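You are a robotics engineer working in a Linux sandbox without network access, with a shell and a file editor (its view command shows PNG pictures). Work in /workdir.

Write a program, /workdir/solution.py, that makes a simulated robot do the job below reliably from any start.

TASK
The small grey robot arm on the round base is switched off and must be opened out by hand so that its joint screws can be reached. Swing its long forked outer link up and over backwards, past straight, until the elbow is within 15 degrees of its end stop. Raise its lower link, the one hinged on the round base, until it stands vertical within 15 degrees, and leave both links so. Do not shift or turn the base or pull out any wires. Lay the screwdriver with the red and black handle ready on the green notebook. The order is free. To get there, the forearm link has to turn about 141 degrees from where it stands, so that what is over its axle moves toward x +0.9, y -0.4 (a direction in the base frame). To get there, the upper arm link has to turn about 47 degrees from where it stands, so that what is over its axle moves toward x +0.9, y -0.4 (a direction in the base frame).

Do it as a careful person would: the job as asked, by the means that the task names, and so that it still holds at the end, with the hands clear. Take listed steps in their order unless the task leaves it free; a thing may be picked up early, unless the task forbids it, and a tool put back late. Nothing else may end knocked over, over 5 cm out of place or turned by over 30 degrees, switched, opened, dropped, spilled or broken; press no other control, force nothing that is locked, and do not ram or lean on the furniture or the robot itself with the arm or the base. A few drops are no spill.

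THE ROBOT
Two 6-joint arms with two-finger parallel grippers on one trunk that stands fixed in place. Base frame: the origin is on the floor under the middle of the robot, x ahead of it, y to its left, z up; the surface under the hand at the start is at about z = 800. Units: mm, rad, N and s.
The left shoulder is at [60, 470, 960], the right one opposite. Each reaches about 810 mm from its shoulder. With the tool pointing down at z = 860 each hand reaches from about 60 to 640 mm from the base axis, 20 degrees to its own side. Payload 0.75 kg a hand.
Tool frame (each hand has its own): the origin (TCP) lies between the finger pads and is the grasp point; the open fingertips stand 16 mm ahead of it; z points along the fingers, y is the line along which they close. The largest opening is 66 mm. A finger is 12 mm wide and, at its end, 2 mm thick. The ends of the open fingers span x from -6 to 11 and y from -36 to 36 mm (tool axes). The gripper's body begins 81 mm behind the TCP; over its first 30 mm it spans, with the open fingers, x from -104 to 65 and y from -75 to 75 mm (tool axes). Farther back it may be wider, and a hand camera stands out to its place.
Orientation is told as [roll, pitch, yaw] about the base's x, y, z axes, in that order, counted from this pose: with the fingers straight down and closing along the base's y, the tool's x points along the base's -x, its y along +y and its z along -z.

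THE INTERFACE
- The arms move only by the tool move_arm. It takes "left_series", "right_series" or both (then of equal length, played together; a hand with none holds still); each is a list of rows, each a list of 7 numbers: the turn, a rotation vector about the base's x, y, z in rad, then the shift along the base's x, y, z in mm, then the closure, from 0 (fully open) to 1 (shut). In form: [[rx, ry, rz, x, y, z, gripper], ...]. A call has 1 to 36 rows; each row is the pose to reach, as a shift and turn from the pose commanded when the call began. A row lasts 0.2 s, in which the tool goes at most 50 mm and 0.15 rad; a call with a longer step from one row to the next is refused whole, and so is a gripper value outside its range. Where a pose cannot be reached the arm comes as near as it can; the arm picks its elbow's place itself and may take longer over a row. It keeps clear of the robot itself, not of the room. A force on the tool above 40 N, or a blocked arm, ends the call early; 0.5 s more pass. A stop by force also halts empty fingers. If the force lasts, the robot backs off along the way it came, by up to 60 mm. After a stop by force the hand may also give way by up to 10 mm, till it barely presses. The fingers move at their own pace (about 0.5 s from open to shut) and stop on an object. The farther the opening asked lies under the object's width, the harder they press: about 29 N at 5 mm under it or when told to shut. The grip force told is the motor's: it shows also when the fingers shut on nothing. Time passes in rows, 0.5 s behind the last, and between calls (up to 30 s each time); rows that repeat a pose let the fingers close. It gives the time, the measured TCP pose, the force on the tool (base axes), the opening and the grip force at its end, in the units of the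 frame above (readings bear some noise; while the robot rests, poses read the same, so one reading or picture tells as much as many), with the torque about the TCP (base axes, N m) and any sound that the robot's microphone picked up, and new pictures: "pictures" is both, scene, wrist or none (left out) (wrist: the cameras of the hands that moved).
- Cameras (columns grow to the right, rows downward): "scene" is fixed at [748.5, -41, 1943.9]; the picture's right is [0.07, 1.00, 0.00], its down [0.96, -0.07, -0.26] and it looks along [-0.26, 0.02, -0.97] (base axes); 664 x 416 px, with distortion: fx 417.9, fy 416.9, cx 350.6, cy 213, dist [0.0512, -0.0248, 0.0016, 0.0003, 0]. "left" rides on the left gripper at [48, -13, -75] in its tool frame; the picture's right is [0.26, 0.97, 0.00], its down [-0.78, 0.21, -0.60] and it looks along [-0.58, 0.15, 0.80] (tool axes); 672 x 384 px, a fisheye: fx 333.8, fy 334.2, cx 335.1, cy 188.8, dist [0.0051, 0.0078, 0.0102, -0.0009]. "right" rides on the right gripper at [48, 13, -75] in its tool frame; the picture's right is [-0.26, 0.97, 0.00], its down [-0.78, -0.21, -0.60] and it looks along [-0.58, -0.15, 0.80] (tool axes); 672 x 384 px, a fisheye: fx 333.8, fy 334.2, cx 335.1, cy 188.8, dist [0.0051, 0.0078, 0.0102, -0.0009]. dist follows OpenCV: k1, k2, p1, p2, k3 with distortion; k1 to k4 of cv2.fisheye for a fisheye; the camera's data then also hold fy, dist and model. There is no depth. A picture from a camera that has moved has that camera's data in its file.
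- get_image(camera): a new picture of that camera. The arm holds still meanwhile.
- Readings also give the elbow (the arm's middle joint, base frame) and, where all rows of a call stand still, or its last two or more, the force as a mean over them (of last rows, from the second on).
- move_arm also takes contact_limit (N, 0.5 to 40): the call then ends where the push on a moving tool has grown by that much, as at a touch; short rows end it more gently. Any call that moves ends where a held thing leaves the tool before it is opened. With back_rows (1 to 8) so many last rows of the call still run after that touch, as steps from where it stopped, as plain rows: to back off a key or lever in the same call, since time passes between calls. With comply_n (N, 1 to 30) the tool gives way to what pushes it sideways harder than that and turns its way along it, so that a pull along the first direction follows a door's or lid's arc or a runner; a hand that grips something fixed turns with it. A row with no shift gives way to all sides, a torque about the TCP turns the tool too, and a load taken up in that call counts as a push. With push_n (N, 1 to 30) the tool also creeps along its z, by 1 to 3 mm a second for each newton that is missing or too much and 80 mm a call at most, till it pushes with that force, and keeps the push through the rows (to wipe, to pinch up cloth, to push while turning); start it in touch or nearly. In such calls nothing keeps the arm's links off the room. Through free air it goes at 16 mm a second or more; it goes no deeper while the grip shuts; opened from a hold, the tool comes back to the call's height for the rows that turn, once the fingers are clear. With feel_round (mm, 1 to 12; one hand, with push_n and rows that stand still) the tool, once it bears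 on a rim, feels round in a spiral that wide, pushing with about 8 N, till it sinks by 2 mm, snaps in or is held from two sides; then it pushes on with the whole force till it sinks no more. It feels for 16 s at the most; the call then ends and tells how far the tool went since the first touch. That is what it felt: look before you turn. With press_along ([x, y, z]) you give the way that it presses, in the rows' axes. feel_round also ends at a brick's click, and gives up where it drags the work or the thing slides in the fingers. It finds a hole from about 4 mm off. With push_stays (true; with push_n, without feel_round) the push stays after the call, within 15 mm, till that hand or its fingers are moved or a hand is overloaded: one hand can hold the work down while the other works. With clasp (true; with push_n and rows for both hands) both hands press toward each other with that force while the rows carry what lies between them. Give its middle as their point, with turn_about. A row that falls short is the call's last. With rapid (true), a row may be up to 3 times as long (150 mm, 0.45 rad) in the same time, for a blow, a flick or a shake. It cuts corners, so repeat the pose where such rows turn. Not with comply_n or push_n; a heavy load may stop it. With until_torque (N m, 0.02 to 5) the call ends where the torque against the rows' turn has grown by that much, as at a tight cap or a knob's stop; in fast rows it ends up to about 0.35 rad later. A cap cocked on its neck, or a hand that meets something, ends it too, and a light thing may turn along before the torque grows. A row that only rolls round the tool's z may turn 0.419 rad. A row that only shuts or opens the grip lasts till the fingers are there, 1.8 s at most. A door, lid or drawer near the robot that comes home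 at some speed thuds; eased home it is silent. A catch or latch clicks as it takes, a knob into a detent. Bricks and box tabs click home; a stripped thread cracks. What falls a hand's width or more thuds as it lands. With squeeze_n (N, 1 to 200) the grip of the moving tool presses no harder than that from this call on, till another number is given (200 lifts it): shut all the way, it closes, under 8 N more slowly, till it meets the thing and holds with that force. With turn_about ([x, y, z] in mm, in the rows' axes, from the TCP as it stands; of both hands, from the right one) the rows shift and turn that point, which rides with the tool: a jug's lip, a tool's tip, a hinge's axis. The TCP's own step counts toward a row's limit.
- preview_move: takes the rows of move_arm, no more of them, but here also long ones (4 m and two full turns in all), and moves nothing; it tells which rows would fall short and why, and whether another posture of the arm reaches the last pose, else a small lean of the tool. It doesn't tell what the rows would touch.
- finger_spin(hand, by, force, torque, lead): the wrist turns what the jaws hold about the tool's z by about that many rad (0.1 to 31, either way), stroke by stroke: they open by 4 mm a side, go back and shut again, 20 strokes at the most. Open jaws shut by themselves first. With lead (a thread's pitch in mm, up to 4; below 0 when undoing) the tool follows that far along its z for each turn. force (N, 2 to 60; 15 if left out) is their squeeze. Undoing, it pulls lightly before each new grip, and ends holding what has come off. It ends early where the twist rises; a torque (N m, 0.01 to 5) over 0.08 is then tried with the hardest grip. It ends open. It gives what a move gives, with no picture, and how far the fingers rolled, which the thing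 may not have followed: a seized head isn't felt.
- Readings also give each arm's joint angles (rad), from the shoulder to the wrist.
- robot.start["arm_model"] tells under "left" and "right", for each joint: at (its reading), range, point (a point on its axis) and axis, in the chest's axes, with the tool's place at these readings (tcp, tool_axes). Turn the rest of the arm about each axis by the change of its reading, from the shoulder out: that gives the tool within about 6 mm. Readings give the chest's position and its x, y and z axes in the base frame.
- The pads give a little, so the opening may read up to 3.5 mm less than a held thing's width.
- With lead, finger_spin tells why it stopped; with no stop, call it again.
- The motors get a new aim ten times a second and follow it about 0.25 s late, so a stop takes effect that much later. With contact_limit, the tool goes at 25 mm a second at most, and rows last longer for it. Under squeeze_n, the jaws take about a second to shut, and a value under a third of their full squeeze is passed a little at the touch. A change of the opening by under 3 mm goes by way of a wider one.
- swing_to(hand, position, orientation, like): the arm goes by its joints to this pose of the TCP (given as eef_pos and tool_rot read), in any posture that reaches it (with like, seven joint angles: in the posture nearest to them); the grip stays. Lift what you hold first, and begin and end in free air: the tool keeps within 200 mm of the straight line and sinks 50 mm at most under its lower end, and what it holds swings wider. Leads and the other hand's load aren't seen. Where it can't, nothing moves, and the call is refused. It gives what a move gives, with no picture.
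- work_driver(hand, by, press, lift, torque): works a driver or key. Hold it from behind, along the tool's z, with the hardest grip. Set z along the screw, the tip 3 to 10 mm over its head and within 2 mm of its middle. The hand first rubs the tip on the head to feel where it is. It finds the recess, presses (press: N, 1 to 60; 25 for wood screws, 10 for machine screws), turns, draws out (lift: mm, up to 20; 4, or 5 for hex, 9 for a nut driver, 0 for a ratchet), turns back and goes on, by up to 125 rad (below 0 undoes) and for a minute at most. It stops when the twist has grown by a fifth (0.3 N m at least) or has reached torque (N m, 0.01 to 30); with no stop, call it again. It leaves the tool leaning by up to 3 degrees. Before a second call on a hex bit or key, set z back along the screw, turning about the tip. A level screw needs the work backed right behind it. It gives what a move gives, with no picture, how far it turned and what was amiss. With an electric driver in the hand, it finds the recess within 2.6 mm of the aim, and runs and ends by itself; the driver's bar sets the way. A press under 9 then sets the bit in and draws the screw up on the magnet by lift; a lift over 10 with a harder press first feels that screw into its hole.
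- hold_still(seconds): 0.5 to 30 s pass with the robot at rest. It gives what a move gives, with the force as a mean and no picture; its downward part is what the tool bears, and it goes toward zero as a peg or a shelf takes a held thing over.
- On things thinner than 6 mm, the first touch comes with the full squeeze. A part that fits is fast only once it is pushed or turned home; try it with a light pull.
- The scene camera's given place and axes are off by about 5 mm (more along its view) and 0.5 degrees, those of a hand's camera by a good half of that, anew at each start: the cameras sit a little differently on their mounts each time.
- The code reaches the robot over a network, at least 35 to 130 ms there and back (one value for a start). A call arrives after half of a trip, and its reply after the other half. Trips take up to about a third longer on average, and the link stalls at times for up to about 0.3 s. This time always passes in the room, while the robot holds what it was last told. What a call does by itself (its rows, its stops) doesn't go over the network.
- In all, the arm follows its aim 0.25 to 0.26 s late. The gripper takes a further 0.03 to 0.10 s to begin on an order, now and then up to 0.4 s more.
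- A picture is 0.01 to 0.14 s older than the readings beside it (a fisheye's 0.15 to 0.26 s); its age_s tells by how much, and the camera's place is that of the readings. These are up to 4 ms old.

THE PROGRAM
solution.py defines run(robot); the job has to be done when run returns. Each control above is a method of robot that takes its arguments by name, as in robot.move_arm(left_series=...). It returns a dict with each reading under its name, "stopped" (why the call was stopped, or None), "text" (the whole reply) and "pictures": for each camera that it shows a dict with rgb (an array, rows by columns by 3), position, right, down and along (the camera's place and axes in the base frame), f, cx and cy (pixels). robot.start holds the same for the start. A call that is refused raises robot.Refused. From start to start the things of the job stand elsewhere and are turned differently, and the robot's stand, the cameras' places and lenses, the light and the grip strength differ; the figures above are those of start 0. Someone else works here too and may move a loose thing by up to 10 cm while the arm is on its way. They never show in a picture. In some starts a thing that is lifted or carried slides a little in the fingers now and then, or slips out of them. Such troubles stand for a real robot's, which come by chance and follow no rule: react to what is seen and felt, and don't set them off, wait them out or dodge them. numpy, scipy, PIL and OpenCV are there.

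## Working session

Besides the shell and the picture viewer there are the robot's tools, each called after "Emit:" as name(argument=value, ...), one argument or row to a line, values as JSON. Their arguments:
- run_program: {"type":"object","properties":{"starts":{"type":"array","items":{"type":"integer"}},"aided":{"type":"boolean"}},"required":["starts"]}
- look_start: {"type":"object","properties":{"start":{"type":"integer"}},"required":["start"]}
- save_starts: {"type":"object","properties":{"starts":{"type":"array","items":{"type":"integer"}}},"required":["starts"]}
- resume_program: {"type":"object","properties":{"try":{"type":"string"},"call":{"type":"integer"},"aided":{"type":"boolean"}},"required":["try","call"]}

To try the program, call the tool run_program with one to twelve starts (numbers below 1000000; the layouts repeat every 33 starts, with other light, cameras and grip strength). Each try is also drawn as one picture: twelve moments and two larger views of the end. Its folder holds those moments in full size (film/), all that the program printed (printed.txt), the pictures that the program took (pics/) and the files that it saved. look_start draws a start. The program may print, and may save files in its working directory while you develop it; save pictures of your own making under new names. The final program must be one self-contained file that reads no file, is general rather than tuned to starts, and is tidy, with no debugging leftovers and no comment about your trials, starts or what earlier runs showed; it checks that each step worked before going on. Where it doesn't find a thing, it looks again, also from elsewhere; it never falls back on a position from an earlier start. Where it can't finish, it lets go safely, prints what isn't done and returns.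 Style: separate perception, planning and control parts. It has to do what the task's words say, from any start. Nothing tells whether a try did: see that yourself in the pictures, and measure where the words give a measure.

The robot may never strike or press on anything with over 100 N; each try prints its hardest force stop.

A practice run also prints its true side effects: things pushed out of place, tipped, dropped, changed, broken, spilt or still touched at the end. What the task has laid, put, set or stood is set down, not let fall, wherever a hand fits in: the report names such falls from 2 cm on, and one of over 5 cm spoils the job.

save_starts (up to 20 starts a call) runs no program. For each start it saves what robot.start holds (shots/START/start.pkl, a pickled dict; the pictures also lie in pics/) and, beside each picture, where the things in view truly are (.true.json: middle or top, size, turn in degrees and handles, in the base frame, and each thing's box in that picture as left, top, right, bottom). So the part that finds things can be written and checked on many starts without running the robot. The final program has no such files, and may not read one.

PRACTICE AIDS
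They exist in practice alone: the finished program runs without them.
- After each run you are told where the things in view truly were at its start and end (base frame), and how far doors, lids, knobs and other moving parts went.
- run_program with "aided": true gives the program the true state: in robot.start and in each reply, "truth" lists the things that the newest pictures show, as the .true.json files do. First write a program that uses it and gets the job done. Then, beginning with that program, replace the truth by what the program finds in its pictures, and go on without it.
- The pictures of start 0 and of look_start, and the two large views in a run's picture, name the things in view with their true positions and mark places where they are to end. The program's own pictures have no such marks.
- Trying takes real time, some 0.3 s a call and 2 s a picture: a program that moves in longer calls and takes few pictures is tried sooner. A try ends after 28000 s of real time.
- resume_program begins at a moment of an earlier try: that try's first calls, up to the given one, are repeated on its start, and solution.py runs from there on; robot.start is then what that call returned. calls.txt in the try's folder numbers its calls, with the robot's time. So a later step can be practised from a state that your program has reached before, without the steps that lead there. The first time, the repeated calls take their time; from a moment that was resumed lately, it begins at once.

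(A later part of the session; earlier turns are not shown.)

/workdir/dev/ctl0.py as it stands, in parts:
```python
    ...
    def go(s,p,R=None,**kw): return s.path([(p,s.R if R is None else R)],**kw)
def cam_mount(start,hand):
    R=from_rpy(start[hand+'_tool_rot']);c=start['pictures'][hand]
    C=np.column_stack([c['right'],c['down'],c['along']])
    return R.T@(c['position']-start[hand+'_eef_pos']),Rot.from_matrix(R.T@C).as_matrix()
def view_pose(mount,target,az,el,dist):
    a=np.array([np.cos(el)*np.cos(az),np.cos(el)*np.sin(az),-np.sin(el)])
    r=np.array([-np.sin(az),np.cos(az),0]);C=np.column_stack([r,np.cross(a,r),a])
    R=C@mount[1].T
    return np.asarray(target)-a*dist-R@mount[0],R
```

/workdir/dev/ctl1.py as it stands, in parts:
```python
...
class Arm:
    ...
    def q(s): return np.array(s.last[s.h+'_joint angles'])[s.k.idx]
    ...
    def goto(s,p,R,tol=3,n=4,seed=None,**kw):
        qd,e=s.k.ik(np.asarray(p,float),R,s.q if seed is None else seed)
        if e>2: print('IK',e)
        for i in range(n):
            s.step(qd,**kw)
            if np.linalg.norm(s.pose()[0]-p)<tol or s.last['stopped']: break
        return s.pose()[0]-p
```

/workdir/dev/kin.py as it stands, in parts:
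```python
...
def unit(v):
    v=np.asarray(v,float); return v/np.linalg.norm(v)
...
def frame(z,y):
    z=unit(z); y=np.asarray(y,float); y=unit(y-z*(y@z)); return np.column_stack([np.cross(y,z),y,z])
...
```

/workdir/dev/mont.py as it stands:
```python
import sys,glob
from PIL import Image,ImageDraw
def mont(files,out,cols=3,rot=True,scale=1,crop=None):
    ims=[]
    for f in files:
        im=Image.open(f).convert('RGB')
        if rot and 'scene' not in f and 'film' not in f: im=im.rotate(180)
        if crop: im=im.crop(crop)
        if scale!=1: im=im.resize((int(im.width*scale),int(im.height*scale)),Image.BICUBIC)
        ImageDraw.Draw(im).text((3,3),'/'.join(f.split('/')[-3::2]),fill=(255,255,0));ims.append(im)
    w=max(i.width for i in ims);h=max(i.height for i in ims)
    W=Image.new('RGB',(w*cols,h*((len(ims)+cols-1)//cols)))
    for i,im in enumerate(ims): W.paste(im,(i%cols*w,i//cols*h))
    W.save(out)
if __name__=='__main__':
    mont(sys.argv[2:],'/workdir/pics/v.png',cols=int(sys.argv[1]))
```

```bash
cd /workdir; cat runs/007_start0/printed.txt | cut -c1-150; python3 dev/mont.py 3 $(ls runs/007_start0/pics/*right.png | tail -10 | head -9)
```

```text
/workdir/runs/007_start0
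[0.142 0.379 2.373]
-57 f= 35 [-0.2 -0.2 -3.5] [39.0, 42.8, 150.0, ([762.0, -283.0, 824.0], -86.0, 0)] [ 0.09  0.93  1.13  1.37  1.16 -1.34]
-53 f= 39 [ 0.  -0.8 -1.7] [39.0, 42.8, 150.0, ([762.0, -283.0, 824.0], -86.0, 0)] [ 0.09  0.92  1.13  1.37  1.18 -1.28]
-49 f= 43 [ 1.1 -0.7 -1.9] [42.4, 42.8, 150.0, ([762.0, -283.0, 824.0], -86.0, 0)] [ 0.09  0.92  1.15  1.42  1.2  -1.25]
-45 f= 47 [ 0.  -0.6  0.5] [47.8, 42.9, 150.0, ([762.0, -283.0, 824.0], -86.0, 0)] [ 0.09  0.91  1.18  1.46  1.22 -1.22]
-41 f= 51 [ 0.6 -0.5  0.2] [51.7, 42.9, 150.0, ([762.0, -283.0, 824.0], -86.0, 0)] [ 0.09  0.9   1.21  1.5   1.23 -1.19]
-37 f= 55 [ 0.4 -1.5  0.2] [56.0, 42.9, 150.2, ([762.0, -283.0, 824.0], -86.0, 0)] [ 0.09  0.88  1.25  1.55  1.23 -1.15]
-33 f= 59 [ 0.1 -1.1  0.6] [60.5, 42.9, 150.1, ([762.0, -283.0, 824.0], -86.0, 0)] [ 0.09  0.86  1.28  1.6   1.24 -1.12]
-29 f= 63 [-0.9 -0.8  1.3] [65.3, 42.9, 150.1, ([762.0, -283.0, 824.0], -86.0, 0)] [ 0.09  0.85  1.31  1.64  1.25 -1.08]
-25 f= 67 [0.2 0.2 0.3] [68.8, 42.9, 149.8, ([762.0, -283.0, 824.0], -86.0, 0)] [ 0.1   0.84  1.34  1.68  1.24 -1.03]
-21 f= 71 [0.4 0.1 0.3] [72.9, 42.9, 149.8, ([762.0, -283.0, 824.0], -86.0, 0)] [ 0.1   0.82  1.37  1.72  1.24 -0.99]
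-17 f= 75 [-0.5  0.8  1.2] [77.7, 42.9, 149.6, ([762.0, -283.0, 824.0], -86.0, 0)] [ 0.11  0.8   1.4   1.77  1.23 -0.95]
-17 f= 75 [ 0.3 -0.2  3.9] [78.2, 43.1, 149.6, ([762.0, -283.0, 824.0], -86.0, 0)] [ 0.1   0.82  1.38  1.76  1.24 -0.95]
-17 f= 75 [-0.6  1.7 -0.3] [78.2, 43.1, 149.6, ([762.0, -283.0, 824.0], -86.0, 0)] [ 0.12  0.8   1.45  1.79  1.23 -1.  ]
-17 f= 75 [0.1 0.9 1.1] [78.2, 43.1, 149.6, ([762.0, -283.0, 824.0], -86.0, 0)] [ 0.13  0.78  1.5   1.8   1.24 -1.04]
-17 f= 75 [ 0.6 -0.7 -2.1] [78.2, 43.1, 149.6, ([762.0, -283.0, 824.0], -86.0, 0)] [ 0.13  0.77  1.51  1.81  1.23 -1.03]
-13 f= 79 [ 0.3 -1.  -1.5] [80.0, 43.1, 149.6, ([762.0, -283.0, 824.0], -86.0, 0)] [ 0.13  0.74  1.54  1.83  1.22 -0.97]
-9 f= 83 [-0.  -0.2 -1.1] [84.3, 43.1, 149.5, ([762.0, -283.0, 824.0], -86.0, 0)] [ 0.14  0.72  1.57  1.88  1.21 -0.92]
-5 f= 87 [0.4 0.1 1.4] [89.5, 43.1, 149.5, ([762.0, -283.0, 824.0], -86.0, 0)] [ 0.14  0.69  1.58  1.9   1.2  -0.85]
-1 f= 91 [0.1 0.3 0.4] [93.0, 43.1, 149.5, ([762.0, -283.0, 824.0], -86.0, 0)] [ 0.15  0.66  1.6   1.92  1.18 -0.79]
3 f= 95 [ 0.2 -0.2 -0.5] [96.9, 43.1, 149.5, ([762.0, -283.0, 824.0], -86.0, 0)] [ 0.15  0.65  1.62  1.95  1.16 -0.72]
7 f= 99 [ 0.1 -0.4  0.3] [101.3, 43.1, 149.5, ([762.0, -283.0, 824.0], -86.0, 0)] [ 0.15  0.63  1.63  1.99  1.15 -0.67]
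11 f= 103 [ 0.1 -1.  -1.3] [104.5, 43.1, 149.6, ([762.0, -283.0, 824.0], -86.0, 0)] [ 0.15  0.61  1.64  2.    1.13 -0.6 ]
15 f= 107 [0.6 0.4 0.5] [109.2, 43.2, 149.6, ([762.0, -283.0, 824.0], -86.0, 0)] [ 0.15  0.6   1.62  1.99  1.13 -0.5 ]
19 f= 111 [0.1 0.6 1.1] [113.3, 43.2, 149.6, ([762.0, -283.0, 824.0], -86.0, 0)] [ 0.15  0.59  1.62  2.01  1.12 -0.42]
23 f= 115 [0.4 0.6 1.1] [117.3, 43.2, 149.6, ([762.0, -283.0, 824.0], -86.0, 0)] [ 0.14  0.59  1.6   2.    1.12 -0.34]
27 f= 119 [ 0.1 -0.8 -2. ] [119.9, 43.2, 150.1, ([762.0, -283.0, 824.0], -86.0, 0)] [ 0.14  0.59  1.59  2.    1.12 -0.25]
31 f= 123 [ 0.2 -1.2  0.3] [124.8, 43.2, 150.2, ([762.0, -283.0, 824.0], -86.0, 0)] [ 0.13  0.58  1.57  2.    1.1  -0.17]
35 f= 127 [-0.3 -0.5  0.4] [128.4, 43.3, 150.2, ([762.0, -283.0, 824.0], -86.0, 0)] [ 0.13  0.58  1.55  2.    1.1  -0.08]
39 f= 131 [-0.2  0.7  3.7] [133.0, 43.3, 150.2, ([762.0, -283.0, 824.0], -86.0, 0)] [0.13 0.58 1.53 2.   1.09 0.  ]
43 f= 135 [-0.4  1.  -0. ] [135.7, 43.3, 150.3, ([762.0, -283.0, 824.0], -86.0, 0)] [0.12 0.59 1.5  1.99 1.08 0.1 ]
47 f= 139 [1.  0.8 1.4] [140.3, 43.3, 150.3, ([762.0, -283.0, 824.0], -86.0, 0)] [0.12 0.59 1.48 1.99 1.06 0.19]
51 f= 143 [ 0.1 -0.2  1.8] [143.9, 43.3, 150.5, ([762.0, -283.0, 824.0], -86.0, 0)] [0.11 0.6  1.46 1.99 1.05 0.26]
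55 f= 147 [-0.3  0.3 -3.1] [146.2, 43.3, 150.8, ([762.0, -283.0, 824.0], -86.0, 0)] [0.1  0.61 1.44 1.98 1.04 0.36]
59 f= 151 [0.7 0.  0.1] [151.1, 43.4, 150.8, ([762.0, -283.0, 824.0], -86.0, 0)] [0.1  0.61 1.41 1.97 1.01 0.44]
63 f= 155 [ 0.7 -4.  -1.9] [155.1, 43.4, 151.9, ([762.0, -283.0, 824.0], -86.0, 0)] [0.09 0.62 1.38 1.96 1.01 0.53]
67 f= 159 [ 0.6 -1.5 -1.3] [158.4, 43.4, 151.9, ([762.0, -283.0, 824.0], -86.0, 0)] [0.09 0.63 1.35 1.94 0.98 0.63]
71 f= 163 [ 0.3 -0.4 -0.8] [161.8, 43.4, 151.9, ([762.0, -283.0, 824.0], -86.0, 0)] [0.08 0.64 1.32 1.93 0.96 0.72]
75 f= 167 [-0.3 -0.9 -0.4] [165.3, 43.4, 152.5, ([762.0, -283.0, 824.0], -86.0, 0)] [0.08 0.65 1.28 1.91 0.96 0.82]
79 f= 171 [-0.1  0.3 -0.4] [169.0, 43.5, 152.5, ([762.0, -283.0, 824.0], -86.0, 0)] [0.07 0.67 1.25 1.89 0.94 0.92]
83 f= 175 [-0.1 -0.5 -0.4] [172.6, 43.5, 153.0, ([762.0, -283.0, 824.0], -86.0, 0)] [0.06 0.69 1.22 1.87 0.92 1.01]
87 f= 179 [ 0.6 -0.7  0.1] [176.7, 43.5, 153.1, ([762.0, -283.0, 824.0], -86.0, 0)] [0.06 0.7  1.17 1.83 0.9  1.12]
91 f= 183 [-0.5  0.4  0.5] [179.8, 43.5, 153.1, ([762.0, -283.0, 824.0], -86.0, 0)] [0.05 0.72 1.13 1.8  0.89 1.22]
95 f= 187 [-2.2  3.   1.5] [180.0, 45.0, 153.2, ([762.0, -283.0, 824.0], -86.0, 0)] [0.05 0.74 1.08 1.76 0.89 1.34]
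[180.0, 45.1, 153.3, ([762.0, -283.0, 824.0], -86.0, 0)]
```

View /workdir/pics/v.png

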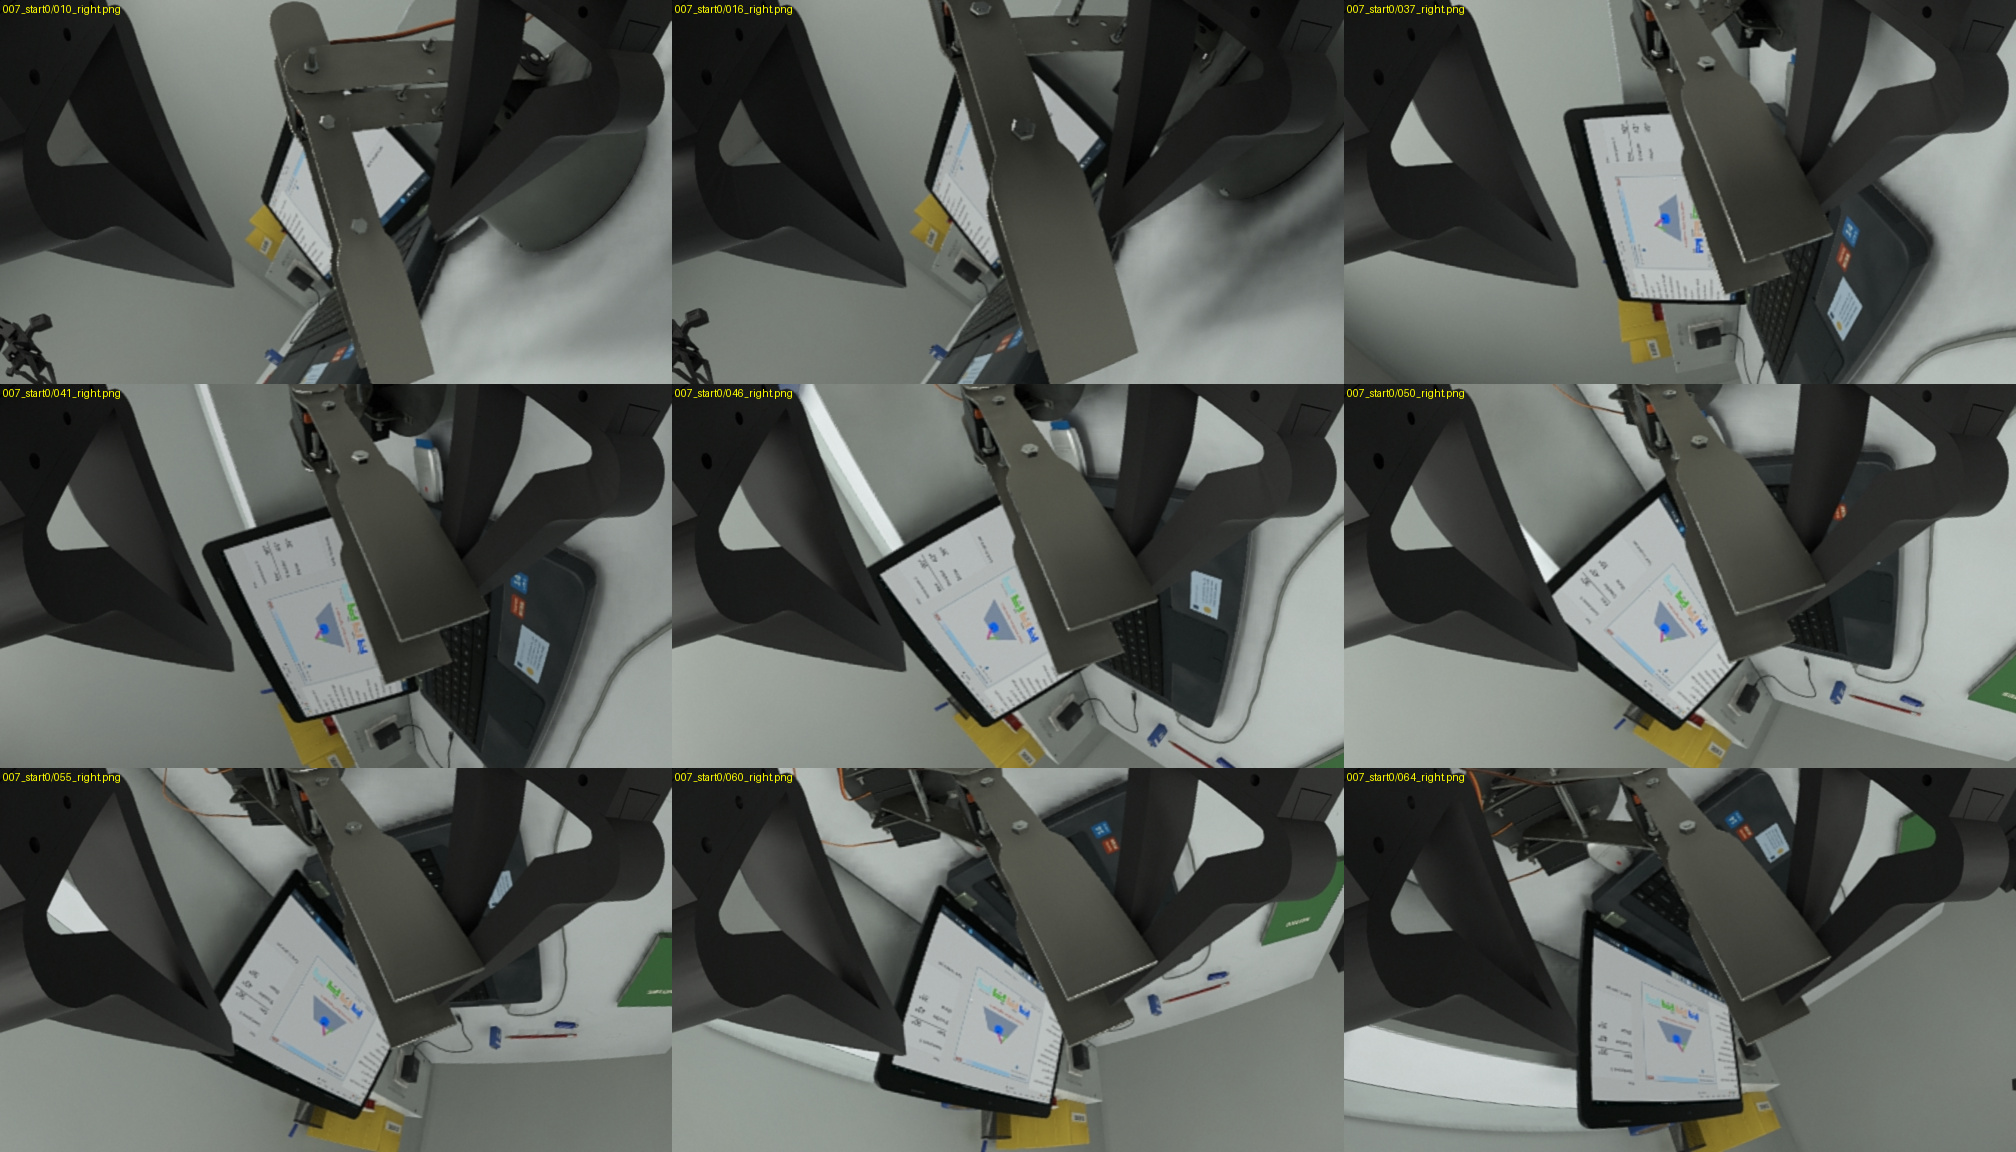

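```bash
cd /workdir/dev; cat > ex6.py <<'E'
import os
def state(r):
    T={t['name']:t for t in r.get('truth',[])}
    return [T[n]['now'] if n in T else None for n in('forearm link','upper arm link','arm turntable')]+[(T['small robot arm']['centre'],T['small robot arm']['yaw'],T['small robot arm']['tilt']) if 'small robot arm' in T else None]
def run(robot):
    st=int(os.getcwd().split('start')[-1])
    off={7:(0,0,0),25:(0,0,0),1:(8,0,0),2:(-8,0,0),3:(0,0,8),4:(0,0,-8)}.get(st,(0,0,0))
    A=Arm(robot,'right');log=[robot.start]
    T={t['name']:t for t in robot.start['truth']}
    S=np.array(T['upper arm link']['pivot']);Ax=unit(T['upper arm link']['axis']);U=np.array([Ax[1],-Ax[0],0]);Z=np.array([0,0,1.])
    rad=np.radians;m=cam_mount(robot.start,'right')
    def look(u,z,az,el,dist):
        p,R=view_pose(m,S+U*u+Z*z,rad(az),rad(el),dist)
        A.goto(p,R,n=2,seed=[0,.5,1.2,.5,1,-1.2]);log.append(robot.get_image(camera='right'))
    def pose(al,ph,r,gap,td,tn,out=0):
        d=-U*np.cos(rad(ph))+Z*np.sin(rad(ph));n=U*np.sin(rad(ph))+Z*np.cos(rad(ph))
        E=S+117.7*(-U*np.cos(rad(al))+Z*np.sin(rad(al)))+U*off[0]+Z*off[2]
        R=frame(Ax+np.tan(rad(td))*d+np.tan(rad(tn))*n,n)
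        return E+r*d-((12.2 if r>77 else 9)+gap)*n-18.3*Ax-R@[2.5,-33,out-4],R
    def show(ph,e): print(ph,'f=',round(ph+92),e.round(1),state(A.last),A.q.round(2))
    look(-75,20,15,42,310);look(-75,20,50,30,300)
    p,R=pose(42.8,-53,92,18,25,0,50)
    for h in(60,30,10,0): A.goto(p+[0,0,h],R,n=1)
    log.append(robot.get_image(camera='right'))
    for out in(35,20,10,0): A.goto(*pose(42.8,-53,92,18,25,0,out),n=2)
    for ph in np.arange(-61,-16,4): e=A.goto(*pose(42.8,ph,92,0,np.interp(ph,[-53,-17],[25,10]),0),n=1,step=10)
    show(ph,e)
    for r in(92,105,116): A.goto(*pose(42.8,ph,r,8,10,0),n=1,step=10)
    for i,ph in enumerate(np.arange(-17,96,4)):
        e=A.goto(*pose(42.8,ph,116,0,np.interp(ph,[-17,10],[10,0]),np.interp(ph,[0,88],[0,12])),n=1,step=10,pictures='wrist' if i in(3,14,26) else None)
        if i in(3,14,26): log.append(A.last)
        if i%3==1: show(ph,e)
    for r in(116,100,85,70,55): A.goto(*pose(44,89,r,12,0,12),n=1,step=10)
    for i,al in enumerate(np.arange(42,89,3)):
        e=A.goto(*pose(al,al+45,55,0,np.interp(al,[43,88],[0,24]),np.interp(al,[43,88],[12,24])),n=1,step=10)
        if i%3==0: show(al,e)
    log.append(robot.get_image(camera='right'))
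    for out in(0,20,50,90): A.goto(*pose(al,al+45,55,12,24,24,out),n=1)
    print(state(A.last))
    look(20,80,50,10,340);look(20,80,35,20,360)
    print(state(log[-1]))
    pickle.dump(log,open('log.pkl','wb'))
E
python3 - <<'E'
s=open('ctl0.py').read();open('views.py','w').write(s[s.index('def cam_mount'):])
E
cat kin.py ctl1.py views.py ex6.py > ../solution.py
```

```text
(no output)
```

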